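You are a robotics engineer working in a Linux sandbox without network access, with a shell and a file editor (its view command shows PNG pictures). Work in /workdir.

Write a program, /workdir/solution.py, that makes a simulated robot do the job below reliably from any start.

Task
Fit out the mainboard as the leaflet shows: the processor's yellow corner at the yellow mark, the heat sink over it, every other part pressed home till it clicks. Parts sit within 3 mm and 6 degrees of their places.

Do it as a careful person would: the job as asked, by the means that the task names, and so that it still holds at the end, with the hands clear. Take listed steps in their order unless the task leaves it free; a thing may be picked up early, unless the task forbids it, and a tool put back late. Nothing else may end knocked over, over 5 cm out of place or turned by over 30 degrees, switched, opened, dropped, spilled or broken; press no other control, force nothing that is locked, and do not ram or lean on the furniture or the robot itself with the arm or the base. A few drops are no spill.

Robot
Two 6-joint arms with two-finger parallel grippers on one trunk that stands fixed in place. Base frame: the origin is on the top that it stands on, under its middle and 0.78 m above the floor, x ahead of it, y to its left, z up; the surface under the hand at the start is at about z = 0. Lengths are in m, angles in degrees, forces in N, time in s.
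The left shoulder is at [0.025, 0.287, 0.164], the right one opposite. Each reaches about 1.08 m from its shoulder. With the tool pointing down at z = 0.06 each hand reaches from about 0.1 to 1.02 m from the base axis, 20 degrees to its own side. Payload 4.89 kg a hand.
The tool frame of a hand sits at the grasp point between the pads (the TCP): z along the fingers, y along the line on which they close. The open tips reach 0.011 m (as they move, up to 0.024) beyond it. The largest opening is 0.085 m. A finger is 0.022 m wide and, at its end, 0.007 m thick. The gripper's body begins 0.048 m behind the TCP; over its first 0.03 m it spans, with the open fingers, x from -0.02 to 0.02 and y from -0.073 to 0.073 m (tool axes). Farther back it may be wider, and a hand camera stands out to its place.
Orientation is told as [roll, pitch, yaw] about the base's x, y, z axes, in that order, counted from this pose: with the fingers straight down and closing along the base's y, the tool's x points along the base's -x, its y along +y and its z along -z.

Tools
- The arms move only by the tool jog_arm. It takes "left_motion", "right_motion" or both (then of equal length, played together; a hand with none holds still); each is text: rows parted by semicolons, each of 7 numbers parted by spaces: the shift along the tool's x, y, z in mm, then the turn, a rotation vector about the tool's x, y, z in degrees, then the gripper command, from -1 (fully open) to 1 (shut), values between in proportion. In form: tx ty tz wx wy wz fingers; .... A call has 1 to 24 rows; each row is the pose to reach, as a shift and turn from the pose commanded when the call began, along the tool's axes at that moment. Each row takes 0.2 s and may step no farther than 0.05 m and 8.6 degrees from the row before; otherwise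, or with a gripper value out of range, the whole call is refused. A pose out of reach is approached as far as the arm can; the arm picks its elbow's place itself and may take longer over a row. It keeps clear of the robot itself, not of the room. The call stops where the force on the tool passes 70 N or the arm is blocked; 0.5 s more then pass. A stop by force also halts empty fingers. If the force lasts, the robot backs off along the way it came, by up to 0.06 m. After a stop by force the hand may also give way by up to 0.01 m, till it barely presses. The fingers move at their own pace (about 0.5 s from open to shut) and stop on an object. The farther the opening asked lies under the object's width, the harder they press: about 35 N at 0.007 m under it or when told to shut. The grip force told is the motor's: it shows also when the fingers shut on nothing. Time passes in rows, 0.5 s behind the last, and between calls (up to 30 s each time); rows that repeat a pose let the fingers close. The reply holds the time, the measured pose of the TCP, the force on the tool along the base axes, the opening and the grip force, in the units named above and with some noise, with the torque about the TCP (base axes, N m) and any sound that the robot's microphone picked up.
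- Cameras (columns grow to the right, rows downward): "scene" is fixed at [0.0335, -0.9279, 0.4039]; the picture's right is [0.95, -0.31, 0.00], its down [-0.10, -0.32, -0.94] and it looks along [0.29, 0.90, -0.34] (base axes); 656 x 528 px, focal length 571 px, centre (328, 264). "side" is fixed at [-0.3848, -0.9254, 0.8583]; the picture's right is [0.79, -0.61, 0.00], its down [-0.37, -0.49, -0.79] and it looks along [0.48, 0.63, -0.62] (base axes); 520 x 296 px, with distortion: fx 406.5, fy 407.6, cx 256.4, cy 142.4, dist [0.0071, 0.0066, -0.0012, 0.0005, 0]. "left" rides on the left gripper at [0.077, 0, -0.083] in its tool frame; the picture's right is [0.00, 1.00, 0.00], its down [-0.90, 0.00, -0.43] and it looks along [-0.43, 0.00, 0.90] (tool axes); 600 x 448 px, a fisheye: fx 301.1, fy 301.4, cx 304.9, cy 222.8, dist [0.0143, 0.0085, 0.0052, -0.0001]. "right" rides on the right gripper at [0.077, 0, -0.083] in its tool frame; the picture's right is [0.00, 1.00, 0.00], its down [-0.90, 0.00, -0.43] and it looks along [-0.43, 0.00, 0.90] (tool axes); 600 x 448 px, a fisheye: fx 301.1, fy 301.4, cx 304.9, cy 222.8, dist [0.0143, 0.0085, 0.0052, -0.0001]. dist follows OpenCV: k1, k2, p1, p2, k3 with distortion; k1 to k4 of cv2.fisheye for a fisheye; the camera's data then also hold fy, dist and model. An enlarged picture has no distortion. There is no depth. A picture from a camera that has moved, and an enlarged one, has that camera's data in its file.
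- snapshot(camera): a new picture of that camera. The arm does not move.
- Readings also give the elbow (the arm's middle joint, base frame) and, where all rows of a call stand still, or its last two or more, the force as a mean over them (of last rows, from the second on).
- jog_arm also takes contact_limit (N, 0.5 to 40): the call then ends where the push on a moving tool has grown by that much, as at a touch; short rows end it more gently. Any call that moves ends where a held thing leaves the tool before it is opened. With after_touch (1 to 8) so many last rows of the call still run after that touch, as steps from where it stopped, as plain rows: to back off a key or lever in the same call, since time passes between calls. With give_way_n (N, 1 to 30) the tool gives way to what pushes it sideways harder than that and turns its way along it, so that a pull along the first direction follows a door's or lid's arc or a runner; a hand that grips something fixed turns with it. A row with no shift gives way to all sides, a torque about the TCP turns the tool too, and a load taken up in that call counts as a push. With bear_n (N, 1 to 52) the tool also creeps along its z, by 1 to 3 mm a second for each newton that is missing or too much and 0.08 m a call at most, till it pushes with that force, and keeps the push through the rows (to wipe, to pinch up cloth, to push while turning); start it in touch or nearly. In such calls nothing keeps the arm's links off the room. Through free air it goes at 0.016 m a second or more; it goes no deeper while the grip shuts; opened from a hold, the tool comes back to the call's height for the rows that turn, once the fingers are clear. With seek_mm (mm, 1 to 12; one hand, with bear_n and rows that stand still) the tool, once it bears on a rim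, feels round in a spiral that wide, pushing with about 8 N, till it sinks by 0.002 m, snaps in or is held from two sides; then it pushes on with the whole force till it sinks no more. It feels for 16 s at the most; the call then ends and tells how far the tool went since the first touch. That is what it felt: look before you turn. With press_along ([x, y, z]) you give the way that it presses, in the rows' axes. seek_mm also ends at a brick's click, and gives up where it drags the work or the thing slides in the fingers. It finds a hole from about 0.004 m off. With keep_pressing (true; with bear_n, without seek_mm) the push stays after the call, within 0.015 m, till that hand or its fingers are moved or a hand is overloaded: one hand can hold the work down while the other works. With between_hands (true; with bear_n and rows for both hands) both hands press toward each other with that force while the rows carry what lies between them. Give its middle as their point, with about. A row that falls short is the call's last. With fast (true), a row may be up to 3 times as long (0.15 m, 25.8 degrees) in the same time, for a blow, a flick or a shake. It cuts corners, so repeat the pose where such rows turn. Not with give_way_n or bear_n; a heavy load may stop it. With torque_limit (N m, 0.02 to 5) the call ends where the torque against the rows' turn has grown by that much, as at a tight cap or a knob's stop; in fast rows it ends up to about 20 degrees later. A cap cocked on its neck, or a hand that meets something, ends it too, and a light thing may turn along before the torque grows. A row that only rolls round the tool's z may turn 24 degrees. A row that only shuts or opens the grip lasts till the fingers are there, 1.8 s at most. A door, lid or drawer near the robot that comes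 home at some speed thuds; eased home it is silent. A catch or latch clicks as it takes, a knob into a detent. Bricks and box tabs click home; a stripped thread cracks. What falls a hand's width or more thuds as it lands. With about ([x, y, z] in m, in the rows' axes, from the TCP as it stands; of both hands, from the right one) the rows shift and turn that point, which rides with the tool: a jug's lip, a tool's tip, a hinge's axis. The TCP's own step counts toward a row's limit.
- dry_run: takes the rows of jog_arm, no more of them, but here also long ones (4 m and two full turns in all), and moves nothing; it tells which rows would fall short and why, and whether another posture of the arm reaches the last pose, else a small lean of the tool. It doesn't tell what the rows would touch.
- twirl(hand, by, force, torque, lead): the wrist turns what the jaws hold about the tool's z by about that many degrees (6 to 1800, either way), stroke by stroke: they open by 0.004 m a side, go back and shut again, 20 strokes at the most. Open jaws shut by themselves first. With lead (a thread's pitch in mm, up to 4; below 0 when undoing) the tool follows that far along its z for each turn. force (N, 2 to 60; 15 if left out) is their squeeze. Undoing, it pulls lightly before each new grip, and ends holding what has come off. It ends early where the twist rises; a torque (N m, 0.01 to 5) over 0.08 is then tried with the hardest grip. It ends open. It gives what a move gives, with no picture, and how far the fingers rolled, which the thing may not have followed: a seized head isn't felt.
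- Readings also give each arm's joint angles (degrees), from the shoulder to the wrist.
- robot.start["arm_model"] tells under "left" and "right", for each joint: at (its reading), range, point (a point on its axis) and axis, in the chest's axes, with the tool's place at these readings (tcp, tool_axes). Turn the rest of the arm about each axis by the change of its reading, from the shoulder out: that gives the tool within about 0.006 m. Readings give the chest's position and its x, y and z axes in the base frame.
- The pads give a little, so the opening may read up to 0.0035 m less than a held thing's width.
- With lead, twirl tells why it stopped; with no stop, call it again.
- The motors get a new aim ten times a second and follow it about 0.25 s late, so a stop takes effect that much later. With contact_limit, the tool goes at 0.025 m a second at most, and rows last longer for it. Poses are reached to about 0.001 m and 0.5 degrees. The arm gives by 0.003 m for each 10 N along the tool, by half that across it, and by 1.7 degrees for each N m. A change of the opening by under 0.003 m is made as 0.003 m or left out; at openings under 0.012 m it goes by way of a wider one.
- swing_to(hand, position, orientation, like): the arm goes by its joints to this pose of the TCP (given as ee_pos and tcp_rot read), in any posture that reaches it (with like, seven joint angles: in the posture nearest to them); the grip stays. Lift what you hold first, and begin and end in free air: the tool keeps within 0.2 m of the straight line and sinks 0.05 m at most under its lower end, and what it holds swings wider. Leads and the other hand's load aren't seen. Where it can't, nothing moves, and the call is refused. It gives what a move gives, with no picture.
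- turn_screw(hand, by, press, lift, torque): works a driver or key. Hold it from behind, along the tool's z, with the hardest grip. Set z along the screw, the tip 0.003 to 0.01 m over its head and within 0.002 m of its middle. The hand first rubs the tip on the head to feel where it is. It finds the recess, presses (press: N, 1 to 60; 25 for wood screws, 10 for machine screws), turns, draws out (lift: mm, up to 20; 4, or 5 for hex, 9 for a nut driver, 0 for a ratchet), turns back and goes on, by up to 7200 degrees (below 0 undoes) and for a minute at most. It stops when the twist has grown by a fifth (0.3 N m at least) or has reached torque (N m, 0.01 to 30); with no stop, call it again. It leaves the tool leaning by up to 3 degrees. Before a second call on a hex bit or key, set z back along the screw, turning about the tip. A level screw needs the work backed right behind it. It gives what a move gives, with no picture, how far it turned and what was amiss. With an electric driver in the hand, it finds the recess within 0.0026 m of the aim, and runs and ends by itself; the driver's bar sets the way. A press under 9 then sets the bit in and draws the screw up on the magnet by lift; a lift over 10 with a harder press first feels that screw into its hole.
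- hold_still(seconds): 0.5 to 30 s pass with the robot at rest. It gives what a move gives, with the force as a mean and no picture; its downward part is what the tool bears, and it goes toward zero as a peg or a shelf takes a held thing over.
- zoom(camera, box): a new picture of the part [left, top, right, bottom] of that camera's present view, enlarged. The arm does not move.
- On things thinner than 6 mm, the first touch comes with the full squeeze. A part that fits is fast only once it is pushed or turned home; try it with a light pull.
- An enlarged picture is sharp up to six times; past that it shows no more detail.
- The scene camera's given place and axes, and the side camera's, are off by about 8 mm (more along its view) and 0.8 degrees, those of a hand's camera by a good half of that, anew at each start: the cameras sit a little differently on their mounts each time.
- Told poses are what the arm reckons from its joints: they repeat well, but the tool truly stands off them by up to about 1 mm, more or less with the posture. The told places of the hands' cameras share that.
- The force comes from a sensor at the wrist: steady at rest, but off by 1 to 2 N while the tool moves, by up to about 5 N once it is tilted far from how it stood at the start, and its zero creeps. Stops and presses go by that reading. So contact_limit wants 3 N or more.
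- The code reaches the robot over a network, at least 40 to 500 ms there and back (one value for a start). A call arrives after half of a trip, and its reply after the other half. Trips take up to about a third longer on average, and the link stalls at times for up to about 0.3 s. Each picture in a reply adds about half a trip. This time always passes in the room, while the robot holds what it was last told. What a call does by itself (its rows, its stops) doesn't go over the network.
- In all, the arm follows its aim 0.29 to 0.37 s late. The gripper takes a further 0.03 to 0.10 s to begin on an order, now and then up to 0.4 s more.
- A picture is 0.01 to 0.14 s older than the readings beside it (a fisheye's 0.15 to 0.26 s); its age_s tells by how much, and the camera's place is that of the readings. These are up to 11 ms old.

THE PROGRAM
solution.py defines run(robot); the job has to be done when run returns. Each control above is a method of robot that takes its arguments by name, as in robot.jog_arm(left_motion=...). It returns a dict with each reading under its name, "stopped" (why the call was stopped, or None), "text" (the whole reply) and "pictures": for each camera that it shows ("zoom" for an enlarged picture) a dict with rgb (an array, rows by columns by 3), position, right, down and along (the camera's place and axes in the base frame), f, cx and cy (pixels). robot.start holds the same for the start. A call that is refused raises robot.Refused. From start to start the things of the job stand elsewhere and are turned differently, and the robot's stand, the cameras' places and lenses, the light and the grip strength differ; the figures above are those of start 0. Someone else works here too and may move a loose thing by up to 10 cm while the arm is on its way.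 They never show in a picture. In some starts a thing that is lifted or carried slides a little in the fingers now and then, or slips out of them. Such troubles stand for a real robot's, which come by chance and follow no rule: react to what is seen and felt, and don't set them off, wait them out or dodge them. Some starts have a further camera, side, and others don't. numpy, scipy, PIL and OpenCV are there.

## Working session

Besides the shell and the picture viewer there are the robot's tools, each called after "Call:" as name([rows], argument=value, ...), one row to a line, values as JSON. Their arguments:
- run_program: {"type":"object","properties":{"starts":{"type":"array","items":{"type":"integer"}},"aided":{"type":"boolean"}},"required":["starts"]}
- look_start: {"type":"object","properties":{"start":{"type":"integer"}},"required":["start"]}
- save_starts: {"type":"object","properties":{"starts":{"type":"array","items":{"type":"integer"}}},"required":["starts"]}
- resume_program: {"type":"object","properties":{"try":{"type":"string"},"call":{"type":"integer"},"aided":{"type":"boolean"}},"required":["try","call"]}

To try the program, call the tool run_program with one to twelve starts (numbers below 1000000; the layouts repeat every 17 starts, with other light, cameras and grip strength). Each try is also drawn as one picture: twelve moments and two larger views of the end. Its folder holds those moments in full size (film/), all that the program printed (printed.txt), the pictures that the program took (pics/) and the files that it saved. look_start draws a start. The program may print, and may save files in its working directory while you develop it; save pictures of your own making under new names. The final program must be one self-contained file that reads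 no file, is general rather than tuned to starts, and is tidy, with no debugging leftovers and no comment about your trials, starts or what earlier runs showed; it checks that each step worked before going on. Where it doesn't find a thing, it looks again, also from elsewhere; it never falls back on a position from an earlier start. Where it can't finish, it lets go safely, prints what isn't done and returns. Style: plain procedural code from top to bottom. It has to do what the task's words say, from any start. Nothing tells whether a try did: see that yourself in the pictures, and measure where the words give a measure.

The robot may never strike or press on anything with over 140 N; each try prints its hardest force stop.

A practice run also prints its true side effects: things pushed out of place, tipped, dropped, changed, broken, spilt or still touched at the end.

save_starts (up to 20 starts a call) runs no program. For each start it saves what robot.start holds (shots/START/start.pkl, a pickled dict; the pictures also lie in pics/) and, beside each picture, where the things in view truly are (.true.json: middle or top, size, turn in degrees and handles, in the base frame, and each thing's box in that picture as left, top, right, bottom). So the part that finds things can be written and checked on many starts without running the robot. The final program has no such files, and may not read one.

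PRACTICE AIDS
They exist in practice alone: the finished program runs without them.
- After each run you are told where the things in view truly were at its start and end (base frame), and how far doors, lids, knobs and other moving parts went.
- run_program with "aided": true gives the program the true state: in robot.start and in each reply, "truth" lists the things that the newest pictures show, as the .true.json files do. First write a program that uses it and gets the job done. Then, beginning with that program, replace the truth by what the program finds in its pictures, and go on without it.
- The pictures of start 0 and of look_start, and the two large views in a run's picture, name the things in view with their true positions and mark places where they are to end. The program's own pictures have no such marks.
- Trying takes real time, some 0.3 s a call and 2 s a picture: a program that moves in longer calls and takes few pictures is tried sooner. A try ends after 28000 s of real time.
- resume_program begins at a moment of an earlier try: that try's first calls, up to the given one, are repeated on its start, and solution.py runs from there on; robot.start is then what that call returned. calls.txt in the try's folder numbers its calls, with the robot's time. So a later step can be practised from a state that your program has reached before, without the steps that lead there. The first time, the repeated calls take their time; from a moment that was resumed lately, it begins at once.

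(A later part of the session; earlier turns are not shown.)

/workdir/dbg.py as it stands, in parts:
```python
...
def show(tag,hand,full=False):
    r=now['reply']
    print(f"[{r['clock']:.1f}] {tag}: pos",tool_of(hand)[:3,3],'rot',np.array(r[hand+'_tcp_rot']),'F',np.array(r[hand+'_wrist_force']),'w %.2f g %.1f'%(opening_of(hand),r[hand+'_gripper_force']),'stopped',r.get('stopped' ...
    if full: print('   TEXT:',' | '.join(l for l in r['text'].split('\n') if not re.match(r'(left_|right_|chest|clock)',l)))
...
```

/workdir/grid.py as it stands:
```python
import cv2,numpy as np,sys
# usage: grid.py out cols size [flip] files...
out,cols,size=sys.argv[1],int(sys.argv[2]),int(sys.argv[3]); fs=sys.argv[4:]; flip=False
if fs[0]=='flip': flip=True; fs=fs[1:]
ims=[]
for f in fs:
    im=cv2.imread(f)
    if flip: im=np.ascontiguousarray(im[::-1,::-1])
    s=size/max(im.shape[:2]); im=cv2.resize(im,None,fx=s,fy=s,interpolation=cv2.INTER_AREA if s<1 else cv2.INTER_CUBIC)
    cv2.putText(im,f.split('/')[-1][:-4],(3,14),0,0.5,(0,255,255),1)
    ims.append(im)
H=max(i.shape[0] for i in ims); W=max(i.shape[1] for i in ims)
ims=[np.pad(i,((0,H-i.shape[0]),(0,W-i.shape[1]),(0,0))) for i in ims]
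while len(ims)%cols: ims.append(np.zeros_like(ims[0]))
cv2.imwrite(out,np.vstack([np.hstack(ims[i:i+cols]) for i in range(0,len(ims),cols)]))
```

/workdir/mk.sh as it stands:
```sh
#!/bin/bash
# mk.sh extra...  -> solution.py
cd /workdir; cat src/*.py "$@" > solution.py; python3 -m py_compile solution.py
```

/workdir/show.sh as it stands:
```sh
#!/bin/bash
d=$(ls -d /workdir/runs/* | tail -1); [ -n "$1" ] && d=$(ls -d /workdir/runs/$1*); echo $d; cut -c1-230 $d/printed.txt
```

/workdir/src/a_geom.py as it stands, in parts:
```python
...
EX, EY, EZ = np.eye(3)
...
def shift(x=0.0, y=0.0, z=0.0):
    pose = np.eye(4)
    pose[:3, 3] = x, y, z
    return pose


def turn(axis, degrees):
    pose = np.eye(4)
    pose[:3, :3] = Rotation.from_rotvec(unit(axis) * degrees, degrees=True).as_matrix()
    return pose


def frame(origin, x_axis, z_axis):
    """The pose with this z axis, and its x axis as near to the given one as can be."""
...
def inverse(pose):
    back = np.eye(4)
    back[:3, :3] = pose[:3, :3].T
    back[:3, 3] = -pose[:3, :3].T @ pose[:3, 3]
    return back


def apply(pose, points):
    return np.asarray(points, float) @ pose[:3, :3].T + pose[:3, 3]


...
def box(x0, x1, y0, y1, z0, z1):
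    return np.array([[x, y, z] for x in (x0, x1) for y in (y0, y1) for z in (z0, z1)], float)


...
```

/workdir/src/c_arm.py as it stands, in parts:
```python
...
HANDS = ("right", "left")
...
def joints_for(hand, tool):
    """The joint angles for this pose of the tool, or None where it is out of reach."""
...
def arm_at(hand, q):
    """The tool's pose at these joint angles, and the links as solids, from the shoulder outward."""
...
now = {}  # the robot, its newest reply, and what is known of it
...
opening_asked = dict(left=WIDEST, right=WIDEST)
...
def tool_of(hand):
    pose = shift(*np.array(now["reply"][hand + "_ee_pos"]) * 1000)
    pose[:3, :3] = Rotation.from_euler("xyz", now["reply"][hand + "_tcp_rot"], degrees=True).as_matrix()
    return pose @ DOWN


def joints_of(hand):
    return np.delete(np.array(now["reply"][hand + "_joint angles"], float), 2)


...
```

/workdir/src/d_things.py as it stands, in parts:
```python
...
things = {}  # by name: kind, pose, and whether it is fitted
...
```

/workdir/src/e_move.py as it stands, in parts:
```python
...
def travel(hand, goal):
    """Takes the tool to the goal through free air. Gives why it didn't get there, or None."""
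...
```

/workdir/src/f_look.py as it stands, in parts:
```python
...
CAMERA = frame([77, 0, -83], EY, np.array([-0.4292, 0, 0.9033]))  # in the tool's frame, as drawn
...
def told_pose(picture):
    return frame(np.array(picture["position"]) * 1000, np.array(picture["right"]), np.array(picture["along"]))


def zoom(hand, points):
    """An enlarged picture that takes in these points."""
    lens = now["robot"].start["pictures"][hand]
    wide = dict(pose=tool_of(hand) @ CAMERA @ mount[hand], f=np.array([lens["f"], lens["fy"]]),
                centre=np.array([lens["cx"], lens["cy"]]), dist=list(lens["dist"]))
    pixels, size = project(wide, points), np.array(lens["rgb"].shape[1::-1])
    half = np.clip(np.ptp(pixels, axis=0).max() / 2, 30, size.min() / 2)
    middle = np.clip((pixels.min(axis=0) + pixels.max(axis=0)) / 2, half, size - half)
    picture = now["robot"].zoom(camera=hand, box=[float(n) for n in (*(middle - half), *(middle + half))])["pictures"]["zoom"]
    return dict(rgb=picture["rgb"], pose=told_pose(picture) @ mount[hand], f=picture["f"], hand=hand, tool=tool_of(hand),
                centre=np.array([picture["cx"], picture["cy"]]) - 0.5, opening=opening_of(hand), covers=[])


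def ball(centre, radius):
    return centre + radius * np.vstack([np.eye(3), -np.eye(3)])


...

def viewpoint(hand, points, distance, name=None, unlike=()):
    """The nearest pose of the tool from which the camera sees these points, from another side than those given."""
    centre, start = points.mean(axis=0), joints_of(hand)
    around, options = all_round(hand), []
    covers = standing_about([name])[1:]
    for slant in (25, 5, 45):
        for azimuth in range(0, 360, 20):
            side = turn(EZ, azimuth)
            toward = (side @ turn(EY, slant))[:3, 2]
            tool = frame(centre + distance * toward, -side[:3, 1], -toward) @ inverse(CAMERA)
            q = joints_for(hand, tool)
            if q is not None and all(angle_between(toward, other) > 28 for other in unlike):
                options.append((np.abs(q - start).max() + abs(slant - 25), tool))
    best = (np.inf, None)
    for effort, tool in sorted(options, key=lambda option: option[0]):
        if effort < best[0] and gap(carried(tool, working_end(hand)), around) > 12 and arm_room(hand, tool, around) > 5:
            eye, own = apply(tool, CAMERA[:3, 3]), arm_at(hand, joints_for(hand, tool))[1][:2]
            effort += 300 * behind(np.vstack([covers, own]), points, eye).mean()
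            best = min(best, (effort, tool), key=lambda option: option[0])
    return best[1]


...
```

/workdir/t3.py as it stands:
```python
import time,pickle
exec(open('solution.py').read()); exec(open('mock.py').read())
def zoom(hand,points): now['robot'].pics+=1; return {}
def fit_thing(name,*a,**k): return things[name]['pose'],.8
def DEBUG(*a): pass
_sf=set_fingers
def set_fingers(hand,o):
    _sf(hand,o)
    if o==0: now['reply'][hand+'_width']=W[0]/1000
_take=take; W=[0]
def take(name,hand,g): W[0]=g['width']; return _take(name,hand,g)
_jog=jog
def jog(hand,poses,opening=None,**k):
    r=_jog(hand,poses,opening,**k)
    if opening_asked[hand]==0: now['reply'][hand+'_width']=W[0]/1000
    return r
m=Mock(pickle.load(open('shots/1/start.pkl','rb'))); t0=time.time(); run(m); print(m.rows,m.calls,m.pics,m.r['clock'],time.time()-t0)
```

Call:
run_program(starts=[1])

```text
start 1: the program ran to its end; ended at 317 s after 181 calls; force stops 0; side effects: none; picture: runs/011_start1/film.png
truly, at the start (base frame, m): processor middle [0.28, -0.222, 0.017], turned -90.0 degrees; round heat sink middle [0.48, -0.25, 0.018], turned -84.0 degrees; chipset heat sink middle [0.149, -0.237, 0.009], turned 21.0 degrees; regulator heat sink middle [0.378, -0.187, 0.014], turned -28.0 degrees; regulator heat sink middle [0.361, -0.356, 0.015], turned -135.0 degrees; coin cell middle [0.28, -0.28, 0.017], turned -90.0 degrees; beeper middle [0.214, -0.201, 0.007], turned 176.0 degrees; red memory stick middle [0.333, 0.284, 0.026], turned -94.0 degrees; red memory stick middle [0.331, 0.257, 0.026], turned -94.0 degrees; red memory stick middle [0.329, 0.23, 0.026], turned -94.0 degrees; red memory stick middle [0.327, 0.203, 0.026], turned -94.0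 degrees; push pin middle [0.53, -0.039, 0.007], turned 118.0 degrees; push pin middle [0.531, 0.076, 0.007], turned -17.0 degrees; push pin middle [0.197, -0.07, 0.007], turned -100.0 degrees; push pin middle [0.374, -0.466, 0.007], turned 137.0 degrees; processor fan middle [0.554, -0.406, 0.008], turned 171.0 degrees
truly, at the end (base frame, m): processor middle [0.28, -0.222, 0.017], turned -90.0 degrees; round heat sink middle [0.394, -0.001, 0.039], turned -90.0 degrees; chipset heat sink middle [0.149, -0.237, 0.009], turned 21.0 degrees; regulator heat sink middle [0.378, -0.187, 0.014], turned -28.0 degrees; regulator heat sink middle [0.46, 0.025, 0.027], turned 90.0 degrees; coin cell middle [0.28, -0.28, 0.017], turned -90.0 degrees; beeper middle [0.378, -0.402, 0.007], turned 2.0 degrees; red memory stick middle [0.333, 0.284, 0.026], turned -94.0 degrees; red memory stick middle [0.331, 0.257, 0.026], turned -94.0 degrees; red memory stick middle [0.329, 0.23, 0.026], turned -94.0 degrees; red memory stick middle [0.327, 0.203, 0.026], turned -94.0 degrees; push pin middle [0.53, -0.039, 0.007], turned 118.0 degrees; push pin middle [0.531, 0.076, 0.007], turned -17.0 degrees; push pin middle [0.197, -0.07, 0.007], turned -100.0 degrees; push pin middle [0.355, -0.041, 0.032], turned -165.0 degrees; processor fan middle [0.554, -0.406, 0.008], turned 171.0 degrees
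F [-0.5  0.4  0.6] w 13.3  [ 1.82  0.02  0.22  0.09 -0.08 -0.21]
[251] open: pos [ 469.1 -204.7   26.5] F [ 0.   0.9 -0.2] w 22.9  
[253] away: pos [ 470.  -205.2   71.7] F [ 0.  -0.6 -0.4] w 22.9  
[257] 045_look_pin: moved [-0.1   1.43  0.81  0.12 -0.43  0.56] score 0.79
[257] 046_look_pin: moved [-0.1   1.43  0.81  0.12 -0.43  0.56] score 0.79
== PLAN pin left (1, -60, 1) cost 2.96 [-22.54   0.    21.93] to tray [ 100. -103.   17.    0.    0.  -15.] 1.0s
[268] 047_pre_pin: moved [-0.41 -0.78  0.21 -0.01 -0.04 -0.03] score 0.66
[270] down: pos [ 474.4 -204.2   29.3] F [0.8 0.6 0.6] w 27.5  
[272] shut: pos [ 474.5 -204.2   29.2] F [0.9 0.7 0.5] w 13.3  
[273] lifted: pos [ 474.5 -204.    54.1] F [ 0.   0.3 -0.5] w 13.3  
[282] 048_hand_pin: moved [-0.49  0.2  -0.32  0.03  0.01  0.08] score 0.67
[282] 049_seat_tray: moved [ 1.17 -0.53  0.09 -0.01 -0.    0.14] score 0.36
[285] touch: pos [ 359.2 -319.4   44.7] F [-0.7 -2.3 -0.8] w 13.3  5 (left):  changed by as much  [-0.12 -0.46  5.11 -0.17  0.12  0.1 ]
[286] open: pos [ 359.5 -318.5   44.5] F [-0.9 -2.3 -0.7] w 23.2  
[288] away: pos [ 322.4 -308.7   67.1] F [ 0.  -2.7 -0.2] w 23.2  
[294] 050_look_pin: moved [ 0.87  0.33 -2.89  1.64 -1.87  0.01] score 0.38
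[294] 051_look_pin: moved [ 0.87  0.33 -2.89  1.64 -1.87  0.01] score 0.38
== PLAN pin left (1, 0, 0) cost 1.88 [-0.    0.   34.49] to round heat sink [40. 40.  3.  0.  0. 30.] 0.2s
[296] 052_pre_pin: moved [-0.13  0.27 -0.01 -0.04 -0.05 -0.01] score 0.52
[299] down: pos [ 380.9 -325.1   53.7] F [0.2 0.2 0.4] w 28.1  
[300] shut: pos [ 380.9 -325.2   53.8] F [ 0.1 -0.2  0.5] w 13.3  
[301] lifted: pos [ 380.7 -324.7   78.6] F [-0.2 -0.5 -0.5] w 13.3  
[304] 053_hand_pin: moved [-0.13 -0.07  0.01 -0.33  0.69  0.  ] score 0.50
[304] 054_seat_round_heat_sink: moved [ 0.02 -0.18  0.01 -0.   -0.01  0.16] score 0.79
[307] touch: pos [354.8 -40.8  65.5] F [0.7 0.7 0.7] w 13.3  4 (left):  changed by as much  [-0.23  0.03  6.36 -0.11  0.12 -0.14]
[309] press: pos [355.6 -40.8  60.1] F [-1.6  5.3 16.5] w 13.3 heard: snap  
[309] pressed: pos [355.6 -40.8  60.1] F [-1.6  5.3 16.5] w 13.3 heard: snap  [-0.94  0.39  0.97 -0.21  0.12 -0.14]
[310] open: pos [355.5 -40.6  60. ] F [ 0.1 -0.2  0.2] w 22.9  
[312] away: pos [354.5 -41.1  98.2] F [ 0.4 -0.6  0.2] w 22.9  
[316] 055_look_pin: moved [-1.32  0.02 -1.36  0.55 -0.52  0.11] score 0.69
[316] 056_look_pin: moved [-1.32  0.02 -1.36  0.55 -0.52  0.11] score 0.69
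   RESULT pin [ 0.1   0.06 -0.39 -0.63  0.73 30.13]
```

```bash
cd /workdir; ./show.sh | head -95 | grep -v "^\[[0-9]*\] \(open\|away\|press:\)" | awk '!/_look_/ || !seen[substr($0,index($0,"moved"))]++'
```

```text
/workdir/runs/011_start1
[11] 001_look_blue_card: moved [-0.42 -0.88 -1.07  1.08  1.64  0.3 ] score 0.65
NO PLAN blue card 0.4s
== PLAN blue card right (1, 60, 0) cost 4.90 [11.89 79.3  80.22] to holder [ 19.   -8.5   8.2   0.    0.  180. ] 1.2s
TROUBLE fell short
== PLAN blue card right (1, 70, 0) cost 4.76 [13.5  79.3  76.49] to None [408.82 496.59  12.93  45.68 -79.54  44.73] 0.9s
TROUBLE fell short
[36] 003_look_blue_card: moved [ 0.82  0.74 -1.48  0.84 -1.11 -0.48] score 0.72
   RESULT blue card [122.66 372.11  -0.61  11.39 -89.3    8.29]
[41] 005_look_yellow_card: moved [-0.98  0.42 -2.85 -3.29 -1.2  -0.21] score 0.77
NO PLAN yellow card 0.5s
NO PLAN yellow card 1.2s
== PLAN yellow card right (1, 90, 1) cost 4.59 [13.58 54.   66.  ] to None [ 125.89  240.43   12.05 -114.72  -28.36 -115.69] 0.8s
[47] 007_pre_yellow_card: moved [ 0.47  0.04 -0.06 -0.02 -0.03 -0.11] score 0.82
[50] down: pos [276.5 386.3  28.6] F [0.7 0.3 0.6] w 15.7  
[51] shut: pos [276.4 386.3  28.5] F [0.3 0.1 0.7] w 2.0  
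[52] lifted: pos [276.4 386.2  53.6] F [-0.1  0.1 -0.2] w 2.0  
[55] 008_hand_yellow_card: moved [-0.09  0.14  0.07 -0.13  0.29 -0.23] score 0.63
[58] touch: pos [208.2 219.5  28.6] F [0.4 0.1 2.2] w 2.0  [ 0.13  0.02  0.2   0.2  -0.19  0.09]
[64] 009_look_yellow_card: moved [-0.46  0.71 -0.39  0.22 -0.28  0.16] score 0.74
NO PLAN yellow card 1.1s
[70] 011_look_yellow_card: moved [ 0.02  0.08 -0.41  0.05 -0.21 -0.09] score 0.76
   RESULT yellow card [-132.85  170.63   -1.93 -114.35  -28.08 -115.97]
[76] 013_look_reg: moved [ 0.37 -0.27 -0.17  0.14 -0.22 -0.24] score 0.78
NO PLAN reg 0.1s
== PLAN reg left (1, 45, 1) cost 3.51 [24.04  0.   23.31] to None [ 435. -430.    0.    0.    0.   45.] 0.7s
[100] 015_pre_reg: moved [-0.17 -0.89  0.06  0.    0.02  0.19] score 0.82
[103] down: pos [ 352.  -348.7   38.6] F [ 0.1 -1.4  2. ] w 46.4  
[104] shut: pos [ 352.  -348.1   38. ] F [-0.3 -1.   0.8] w 42.0  
[106] lifted: pos [ 351.8 -347.8   63.3] F [-0.6 -1.4 -0.8] w 42.0  
[111] 016_hand_reg: moved [-0.16  0.13 -0.33  0.29 -0.25 -0.36] score 0.52
[114] touch: pos [ 451.4 -413.8   24. ] F [-0.3  0.3  4.5] w 42.0  [-0.5  -0.13  0.52 -0.12  0.08 -0.02]
[122] 017_look_reg: moved [ 0.07  0.8  -0.2  -0.13  0.68  0.85] score 0.75
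== PLAN reg right (0, 0, 0) cost 0.92 [ 0.    0.   33.99] to board [ 65.  26.  14.   0.   0. 180.] 0.1s
[138] 019_pre_reg: moved [ 0.55  0.02  0.    0.12  0.08 -0.38] score 0.63
[140] down: pos [ 435.1 -429.7   33.6] F [0.3 0.6 0.6] w 28.4  
[142] shut: pos [ 435.1 -429.7   33.6] F [0.3 0.  1.5] w 13.9  
[143] lifted: pos [ 435.2 -429.6   58.1] F [ 0.4 -0.3 -0.3] w 13.9  
[148] 020_hand_reg: moved [-0.    0.24  0.29 -0.51  0.03 -0.07] score 0.73
[148] 021_seat_board: moved [ 0.1   0.78 -0.04 -0.    0.   -0.15] score 0.49
[152] touch: pos [460.3  26.3  51.2] F [-0.4 -0.1  0.4] w 13.9  4 (right):  changed by as much  [-0.43 -0.21  4.27 -0.16 -0.23  0.08]
[153] pressed: pos [460.3  25.2  48.4] F [-7.6 -7.6 27.5] w 13.9  [-0.43  0.89  1.47 -0.16 -0.23  0.18]
[161] 022_look_reg: moved [-0.13  1.12 -0.45 -0.28 -0.27 -0.21] score 0.85
   RESULT reg [  0.54   0.69   0.98  -0.06   0.18 179.82]
[168] 024_look_beeper: moved [-0.13  0.8  -0.58  0.02  0.12 -4.13] score 0.75
NO PLAN beeper 0.1s
== PLAN beeper right (1, -45, 0) cost 2.97 [-20.5   0.   16.6] to tray [ 100. -139.   17.    0.    0.   90.] 1.1s
[172] 026_pre_beeper: moved [ 0.1  -0.33 -0.07  0.    0.05 -0.03] score 0.75
[174] down: pos [ 227.2 -201.5   26.9] F [-0.6  0.3 -0.2] w 28.1  
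[176] shut: pos [ 227.2 -201.5   26.8] F [-0.6  0.   0.1] w 13.9  
[177] lifted: pos [ 226.8 -201.1   51.9] F [-1.2  0.2 -0.4] w 13.6  
[183] 027_hand_beeper: moved [-0.03 -0.06 -0.44 -0.1   0.01  0.05] score 0.69
[183] 028_seat_tray: moved [ 0.44 -0.1  -0.1  -0.01  0.   -0.07] score 0.37
[186] touch: pos [ 379.9 -381.1   36.1] F [-0.6 -2.   1.1] w 13.6  4 (right):  changed by as much  [-0.14  0.14  2.12 -0.06 -0.14  0.05]
[194] 029_look_beeper: moved [ 0.29 -0.3  -0.32 -0.14 -0.19 -0.06] score 0.11
== PLAN beeper right (1, 0, 1) cost 2.33 [-0.    0.   26.99] to board [-91. -46.  19.   0.   0. -30.] 0.3s
[197] 031_pre_beeper: moved [-0.05 -0.04 -0.   -0.    0.01 -0.  ] score 0.13
TROUBLE not where it was
[201] 032_look_beeper: moved [-0.52 -0.23 -0.37 -0.46 -0.27  0.04] score 0.12
   RESULT beeper [  74.12 -315.08   -0.65   -0.15   -0.73  -60.33]
[206] 034_look_round_heat_sink: moved [-0.23  1.35 -0.56  0.26 -0.   -0.41] score 0.58
== PLAN round heat sink right (0, 0, 0) cost 1.91 [ 0.    0.   42.14] to board [  0.    0.   21.4   0.    0.  180. ] 0.0s
[208] 036_pre_round_heat_sink: moved [ 0.06 -0.03 -0.12 -0.13  0.07 -0.01] score 0.71
[211] down: pos [ 480.1 -248.6   41.7] F [-0.1 -0.1  0.3] w 69.9  
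[213] shut: pos [ 479.9 -248.7   42. ] F [-2.1  1.4  3. ] w 56.0  
[215] lifted: pos [ 479.5 -248.8   66.6] F [ 0.5  1.  -1.8] w 56.0  
[218] 037_hand_round_heat_sink: moved [-0.01 -0.25 -0.02  0.08 -0.   -0.08] score 0.53
[218] 038_seat_board: moved [-0.2  -0.1  -0.03  0.    0.   -0.12] score 0.43
[222] touch: pos [394.7   0.6  63.8] F [ 0.   0.3 -2. ] w 56.0  7 (right):  changed by as much  [-0.04 -0.4  -0.27  0.08 -0.2   0.04]
[228] 039_look_round_heat_sink: moved [-0.44 -0.58  0.36  0.12  0.07  0.06] score 0.65
   RESULT round heat sink [ -0.61  -0.31   0.06   0.41  -0.06 179.98]
```

```bash
cd /workdir; python3 grid.py v/t.png 3 560 runs/011_start1/{020,021,027,028,029,049}_*.png
```

```text
(no output)
```

View /workdir/v/t.png

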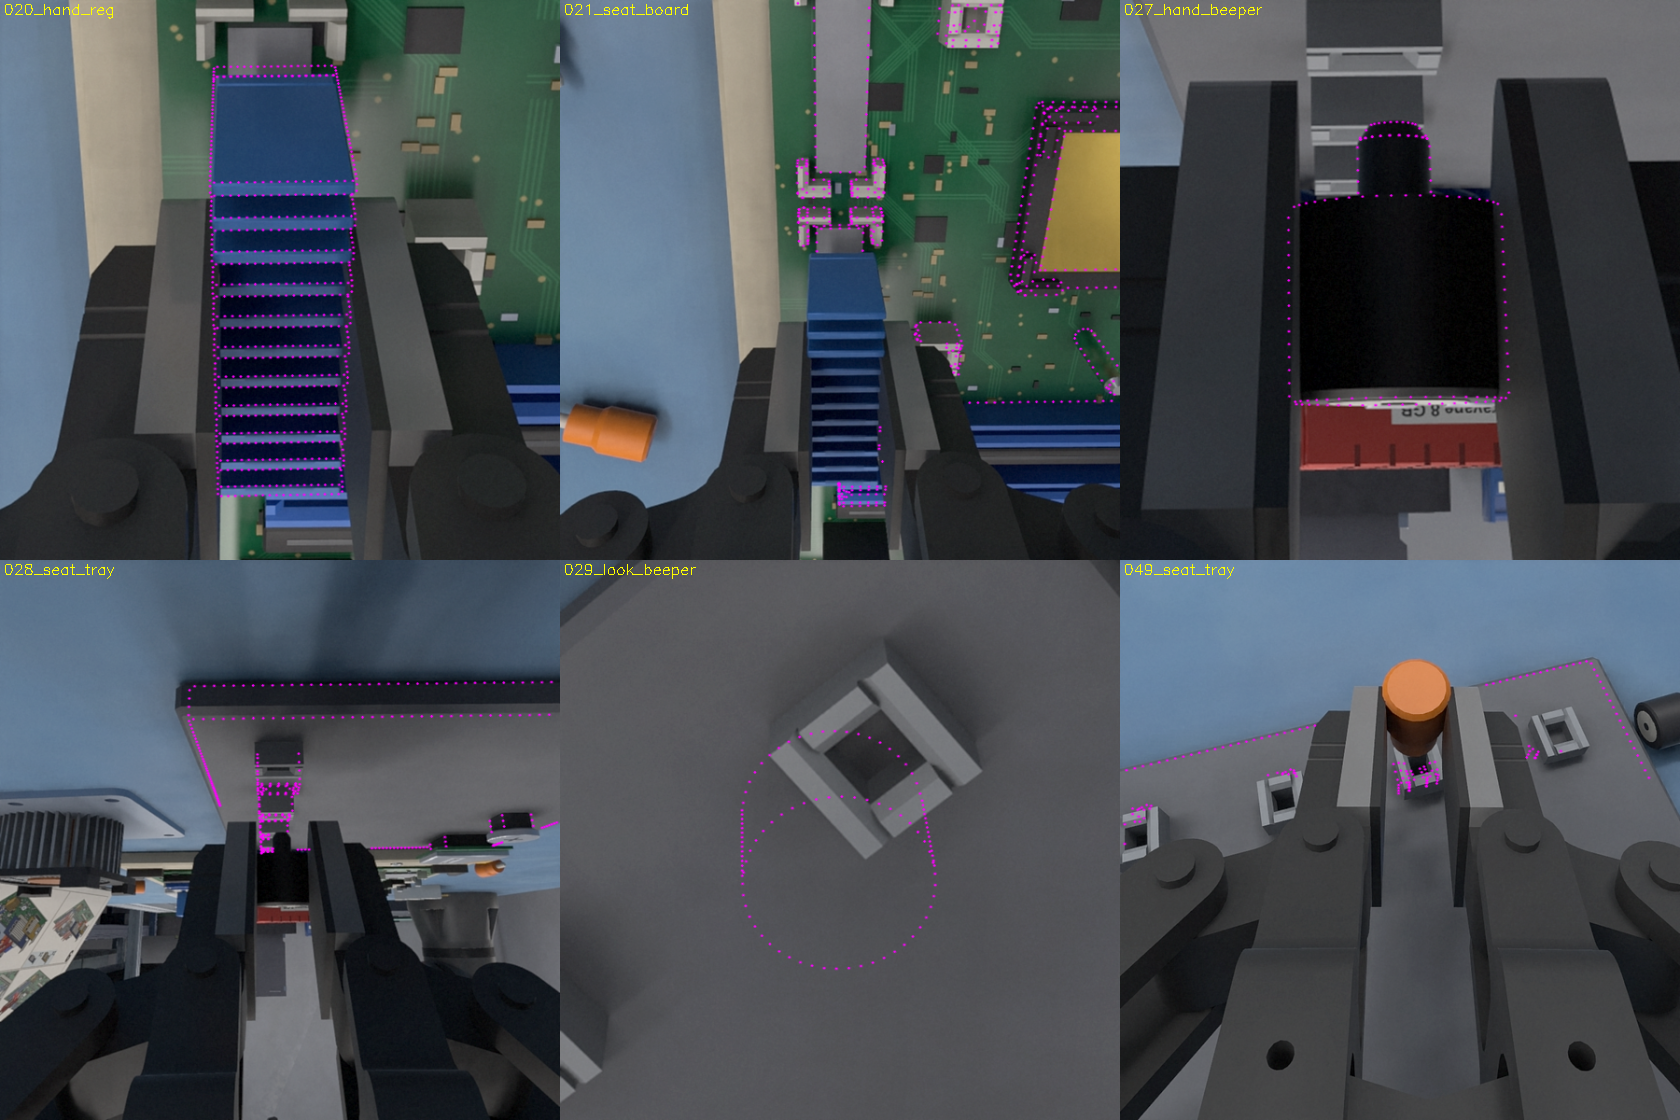

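```bash
cd /workdir
python3 - <<'EOF'
s=open('src/f_look.py').read()
s=s.replace('''def viewpoint(hand,''','''def aimed_at(centre, distance, slant, azimuth):
    """The tool's pose when its camera looks at this point from there."""
    side = turn(EZ, azimuth)
    toward = (side @ turn(EY, slant))[:3, 2]
    return frame(centre + distance * toward, -side[:3, 1], -toward) @ inverse(CAMERA)


def viewpoint(hand,''')
s=s.replace('''            side = turn(EZ, azimuth)
            toward = (side @ turn(EY, slant))[:3, 2]
            tool = frame(centre + distance * toward, -side[:3, 1], -toward) @ inverse(CAMERA)
            q = joints_for(hand, tool)
''','''            tool = aimed_at(centre, distance, slant, azimuth)
            q, toward = joints_for(hand, tool), apply(tool, CAMERA[:3, 3]) - centre
''')
s=s.replace("f=picture[\"f\"], hand=hand, tool=tool_of(hand),","told=told_pose(picture), f=picture[\"f\"], hand=hand, tool=tool_of(hand),\n                arms=np.vstack([arm_at(side, joints_of(side))[1] for side in HANDS]),")
open('src/f_look.py','w').write(s)
EOF
cat > e5.py <<'EOF'
def save(tag,v):
    pickle.dump({k:x for k,x in v.items() if k!='edges'},open(tag+'.pkl','wb')); cv2.imwrite(tag+'.png',v['rgb'][:,:,::-1])
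def run(robot):
    now.update(robot=robot,reply=robot.start)
    things['leaflet']=dict(kind='leaflet',pose=shift(545,130,0)); things['leaflet2']=dict(kind='leaflet',pose=shift(545,-50,0))
    ST=dict(right=[(170,-130),(430,-130),(600,-380),(330,-420)],left=[(170,130),(430,130),(480,420),(230,400)])
    for hand in HANDS:
        s=1 if hand=='right' else -1
        c=np.array([355.,0,12]); k=0
        for dx,dy,d,sl,az in [(0,0,290,5,180),(-70,60,220,25,140),(50,70,160,25,100),(0,0,200,40,60),(40,-40,260,10,30),(0,0,150,25,180),(-60,-70,180,40,220),(60,-60,240,20,260),(-30,40,170,10,300),(0,0,260,30,325)]:
            t=travel(hand,aimed_at(c+[dx,s*dy,0],d,sl,180+s*(az-180)))
            if t: print(hand,k,t)
            else: save(f'cal_{hand}{k}',zoom(hand,ball(c,105 if k==0 else 90)))
            k+=1
        k=0
        for x,y in ST[hand]:
            c=np.array([x,y,10.]); sides=[]
            pts=c+np.array([[u,v,0] for u in(-130,0,130) for v in(-130,0,130)])
            for n in range(2):
                tool=next((t for t in (viewpoint(hand,pts,d,None,sides) for d in(380,450,320)) if t is not None),None)
                if tool is None: print('no viewpoint',hand,x,y); break
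                sides.append(apply(tool,CAMERA[:3,3])-c); t=travel(hand,tool)
                if t: print(hand,'survey',k,t)
                save(f'sur_{hand}{k}',zoom(hand,ball(c,215))); k+=1
        if not travel(hand,aimed_at(np.array([260,-s*400.,0]),200,25,150 if s>0 else 210)):
          for w in(85,50,20):
            set_fingers(hand,w); save(f'fin_{hand}{w}',zoom(hand,apply(tool_of(hand),box(-14,14,-w/2-12,w/2+12,-20,30))))
        opening_asked[hand]=85
EOF
./mk.sh dbg.py e5.py
```

```text
(no output)
```

Call:
run_program(starts=[0,1,2,3])

```text
start 0: the program ran to its end; ended at 111 s after 73 calls; force stops 0; side effects: none; picture: runs/012_start0/film.png
truly, at the start (base frame, m): processor middle [0.288, -0.214, 0.017], turned -89.0 degrees; round heat sink middle [0.526, -0.253, 0.018], turned -93.0 degrees; chipset heat sink middle [0.309, -0.4, 0.013], turned -123.0 degrees; regulator heat sink middle [0.339, -0.17, 0.012], turned 10.0 degrees; regulator heat sink middle [0.335, -0.263, 0.015], turned 88.0 degrees; coin cell middle [0.289, -0.272, 0.017], turned -89.0 degrees; beeper middle [0.634, -0.313, 0.007], turned 167.0 degrees; red memory stick middle [0.233, 0.27, 0.026], turned -76.0 degrees; red memory stick middle [0.24, 0.244, 0.026], turned -76.0 degrees; red memory stick middle [0.246, 0.218, 0.026], turned -76.0 degrees; red memory stick middle [0.253, 0.192, 0.026], turned -76.0 degrees; push pin middle [0.372, -0.452, 0.007], turned -112.0 degrees; push pin middle [0.21, -0.436, 0.007], turned -57.0 degrees; push pin middle [0.509, -0.155, 0.007], turned -125.0 degrees; push pin middle [0.449, -0.172, 0.007], turned 117.0 degrees; processor fan middle [0.491, -0.385, 0.008], turned 95.0 degrees
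truly, at the end (base frame, m): processor middle [0.288, -0.214, 0.017], turned -89.0 degrees; round heat sink middle [0.526, -0.253, 0.018], turned -93.0 degrees; chipset heat sink middle [0.309, -0.4, 0.013], turned -123.0 degrees; regulator heat sink middle [0.339, -0.17, 0.012], turned 10.0 degrees; regulator heat sink middle [0.335, -0.263, 0.015], turned 88.0 degrees; coin cell middle [0.289, -0.272, 0.017], turned -89.0 degrees; beeper middle [0.634, -0.313, 0.007], turned 167.0 degrees; red memory stick middle [0.233, 0.27, 0.026], turned -76.0 degrees; red memory stick middle [0.24, 0.244, 0.026], turned -76.0 degrees; red memory stick middle [0.246, 0.218, 0.026], turned -76.0 degrees; red memory stick middle [0.253, 0.192, 0.026], turned -76.0 degrees; push pin middle [0.372, -0.452, 0.007], turned -112.0 degrees; push pin middle [0.21, -0.436, 0.007], turned -57.0 degrees; push pin middle [0.509, -0.155, 0.007], turned -125.0 degrees; push pin middle [0.449, -0.172, 0.007], turned 117.0 degrees; processor fan middle [0.491, -0.385, 0.008], turned 95.0 degrees
right 4 no way there
left 4 no way there

start 1: the program ran to its end; ended at 117 s after 73 calls; force stops 0; side effects: none; picture: runs/012_start1/film.png
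truly, at the start (base frame, m): processor middle [0.28, -0.222, 0.017], turned -90.0 degrees; round heat sink middle [0.48, -0.25, 0.018], turned -84.0 degrees; chipset heat sink middle [0.149, -0.237, 0.009], turned 21.0 degrees; regulator heat sink middle [0.378, -0.187, 0.014], turned -28.0 degrees; regulator heat sink middle [0.361, -0.356, 0.015], turned -135.0 degrees; coin cell middle [0.28, -0.28, 0.017], turned -90.0 degrees; beeper middle [0.214, -0.201, 0.007], turned 176.0 degrees; red memory stick middle [0.333, 0.284, 0.026], turned -94.0 degrees; red memory stick middle [0.331, 0.257, 0.026], turned -94.0 degrees; red memory stick middle [0.329, 0.23, 0.026], turned -94.0 degrees; red memory stick middle [0.327, 0.203, 0.026], turned -94.0 degrees; push pin middle [0.53, -0.039, 0.007], turned 118.0 degrees; push pin middle [0.531, 0.076, 0.007], turned -17.0 degrees; push pin middle [0.197, -0.07, 0.007], turned -100.0 degrees; push pin middle [0.374, -0.466, 0.007], turned 137.0 degrees; processor fan middle [0.554, -0.406, 0.008], turned 171.0 degrees
truly, at the end (base frame, m): processor middle [0.28, -0.222, 0.017], turned -90.0 degrees; round heat sink middle [0.48, -0.25, 0.018], turned -84.0 degrees; chipset heat sink middle [0.149, -0.237, 0.009], turned 21.0 degrees; regulator heat sink middle [0.378, -0.187, 0.014], turned -28.0 degrees; regulator heat sink middle [0.361, -0.356, 0.015], turned -135.0 degrees; coin cell middle [0.28, -0.28, 0.017], turned -90.0 degrees; beeper middle [0.214, -0.201, 0.007], turned 176.0 degrees; red memory stick middle [0.333, 0.284, 0.026], turned -94.0 degrees; red memory stick middle [0.331, 0.257, 0.026], turned -94.0 degrees; red memory stick middle [0.329, 0.23, 0.026], turned -94.0 degrees; red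 memory stick middle [0.327, 0.203, 0.026], turned -94.0 degrees; push pin middle [0.53, -0.039, 0.007], turned 118.0 degrees; push pin middle [0.531, 0.076, 0.007], turned -17.0 degrees; push pin middle [0.197, -0.07, 0.007], turned -100.0 degrees; push pin middle [0.374, -0.466, 0.007], turned 137.0 degrees; processor fan middle [0.554, -0.406, 0.008], turned 171.0 degrees
right 4 no way there
left 4 no way there

start 2: the program ran to its end; ended at 116 s after 73 calls; force stops 0; side effects: none; picture: runs/012_start2/film.png
truly, at the start (base frame, m): processor middle [0.28, -0.222, 0.017], turned -90.0 degrees; round heat sink middle [0.485, -0.245, 0.018], turned -90.0 degrees; chipset heat sink middle [0.28, -0.35, 0.017], turned -90.0 degrees; regulator heat sink middle [0.341, -0.176, 0.012], turned -65.0 degrees; regulator heat sink middle [0.423, -0.326, 0.011], turned -163.0 degrees; coin cell middle [0.28, -0.28, 0.017], turned -90.0 degrees; beeper middle [0.528, -0.127, 0.007], turned 13.0 degrees; red memory stick middle [0.198, 0.268, 0.026], turned -78.0 degrees; red memory stick middle [0.204, 0.242, 0.026], turned -78.0 degrees; red memory stick middle [0.209, 0.215, 0.026], turned -78.0 degrees; red memory stick middle [0.215, 0.189, 0.026], turned -78.0 degrees; push pin middle [0.335, -0.428, 0.007], turned 121.0 degrees; push pin middle [0.43, -0.277, 0.007], turned 177.0 degrees; push pin middle [0.577, -0.356, 0.007], turned 169.0 degrees; push pin middle [0.241, -0.137, 0.017], turned 0.0 degrees; processor fan middle [0.642, -0.23, 0.008], turned 23.0 degrees
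truly, at the end (base frame, m): processor middle [0.28, -0.222, 0.017], turned -90.0 degrees; round heat sink middle [0.485, -0.245, 0.018], turned -90.0 degrees; chipset heat sink middle [0.28, -0.35, 0.017], turned -90.0 degrees; regulator heat sink middle [0.341, -0.176, 0.012], turned -65.0 degrees; regulator heat sink middle [0.423, -0.326, 0.011], turned -163.0 degrees; coin cell middle [0.28, -0.28, 0.017], turned -90.0 degrees; beeper middle [0.528, -0.127, 0.007], turned 13.0 degrees; red memory stick middle [0.198, 0.268, 0.026], turned -78.0 degrees; red memory stick middle [0.204, 0.242, 0.026], turned -78.0 degrees; red memory stick middle [0.209, 0.215, 0.026], turned -78.0 degrees; red memory stick middle [0.215, 0.189, 0.026], turned -78.0 degrees; push pin middle [0.335, -0.428, 0.007], turned 121.0 degrees; push pin middle [0.43, -0.277, 0.007], turned 177.0 degrees; push pin middle [0.577, -0.356, 0.007], turned 169.0 degrees; push pin middle [0.241, -0.137, 0.017], turned 0.0 degrees; processor fan middle [0.642, -0.23, 0.008], turned 23.0 degrees
right 4 no way there
left 4 no way there

start 3: the program ran to its end; ended at 110 s after 73 calls; force stops 0; side effects: none; picture: runs/012_start3/film.png
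truly, at the start (base frame, m): processor middle [0.28, -0.272, 0.017], turned -90.0 degrees; round heat sink middle [0.504, -0.301, 0.018], turned -54.0 degrees; chipset heat sink middle [0.127, -0.291, 0.009], turned 59.0 degrees; regulator heat sink middle [0.324, -0.223, 0.007], turned -1.0 degrees; regulator heat sink middle [0.331, -0.38, 0.02], turned -90.0 degrees; coin cell middle [0.28, -0.33, 0.017], turned -90.0 degrees; beeper middle [0.167, -0.374, 0.007], turned 23.0 degrees; red memory stick middle [0.233, 0.239, 0.026], turned -78.0 degrees; red memory stick middle [0.239, 0.213, 0.026], turned -78.0 degrees; red memory stick middle [0.244, 0.186, 0.026], turned -78.0 degrees; red memory stick middle [0.249, 0.16, 0.026], turned -78.0 degrees; push pin middle [0.212, -0.287, 0.007], turned 150.0 degrees; push pin middle [0.521, -0.409, 0.007], turned 104.0 degrees; push pin middle [0.445, -0.415, 0.007], turned 47.0 degrees; push pin middle [0.334, -0.275, 0.015], turned 115.0 degrees; processor fan middle [0.396, -0.514, 0.008], turned -127.0 degrees
truly, at the end (base frame, m): processor middle [0.28, -0.272, 0.017], turned -90.0 degrees; round heat sink middle [0.504, -0.301, 0.018], turned -54.0 degrees; chipset heat sink middle [0.127, -0.291, 0.009], turned 59.0 degrees; regulator heat sink middle [0.324, -0.223, 0.007], turned -1.0 degrees; regulator heat sink middle [0.331, -0.38, 0.02], turned -90.0 degrees; coin cell middle [0.28, -0.33, 0.017], turned -90.0 degrees; beeper middle [0.167, -0.374, 0.007], turned 23.0 degrees; red memory stick middle [0.233, 0.239, 0.026], turned -78.0 degrees; red memory stick middle [0.239, 0.213, 0.026], turned -78.0 degrees; red memory stick middle [0.244, 0.186, 0.026], turned -78.0 degrees; red memory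 stick middle [0.249, 0.16, 0.026], turned -78.0 degrees; push pin middle [0.212, -0.287, 0.007], turned 150.0 degrees; push pin middle [0.521, -0.409, 0.007], turned 104.0 degrees; push pin middle [0.445, -0.415, 0.007], turned 47.0 degrees; push pin middle [0.334, -0.275, 0.015], turned 115.0 degrees; processor fan middle [0.396, -0.514, 0.008], turned -127.0 degrees
right 4 no way there
left 4 no way there
```

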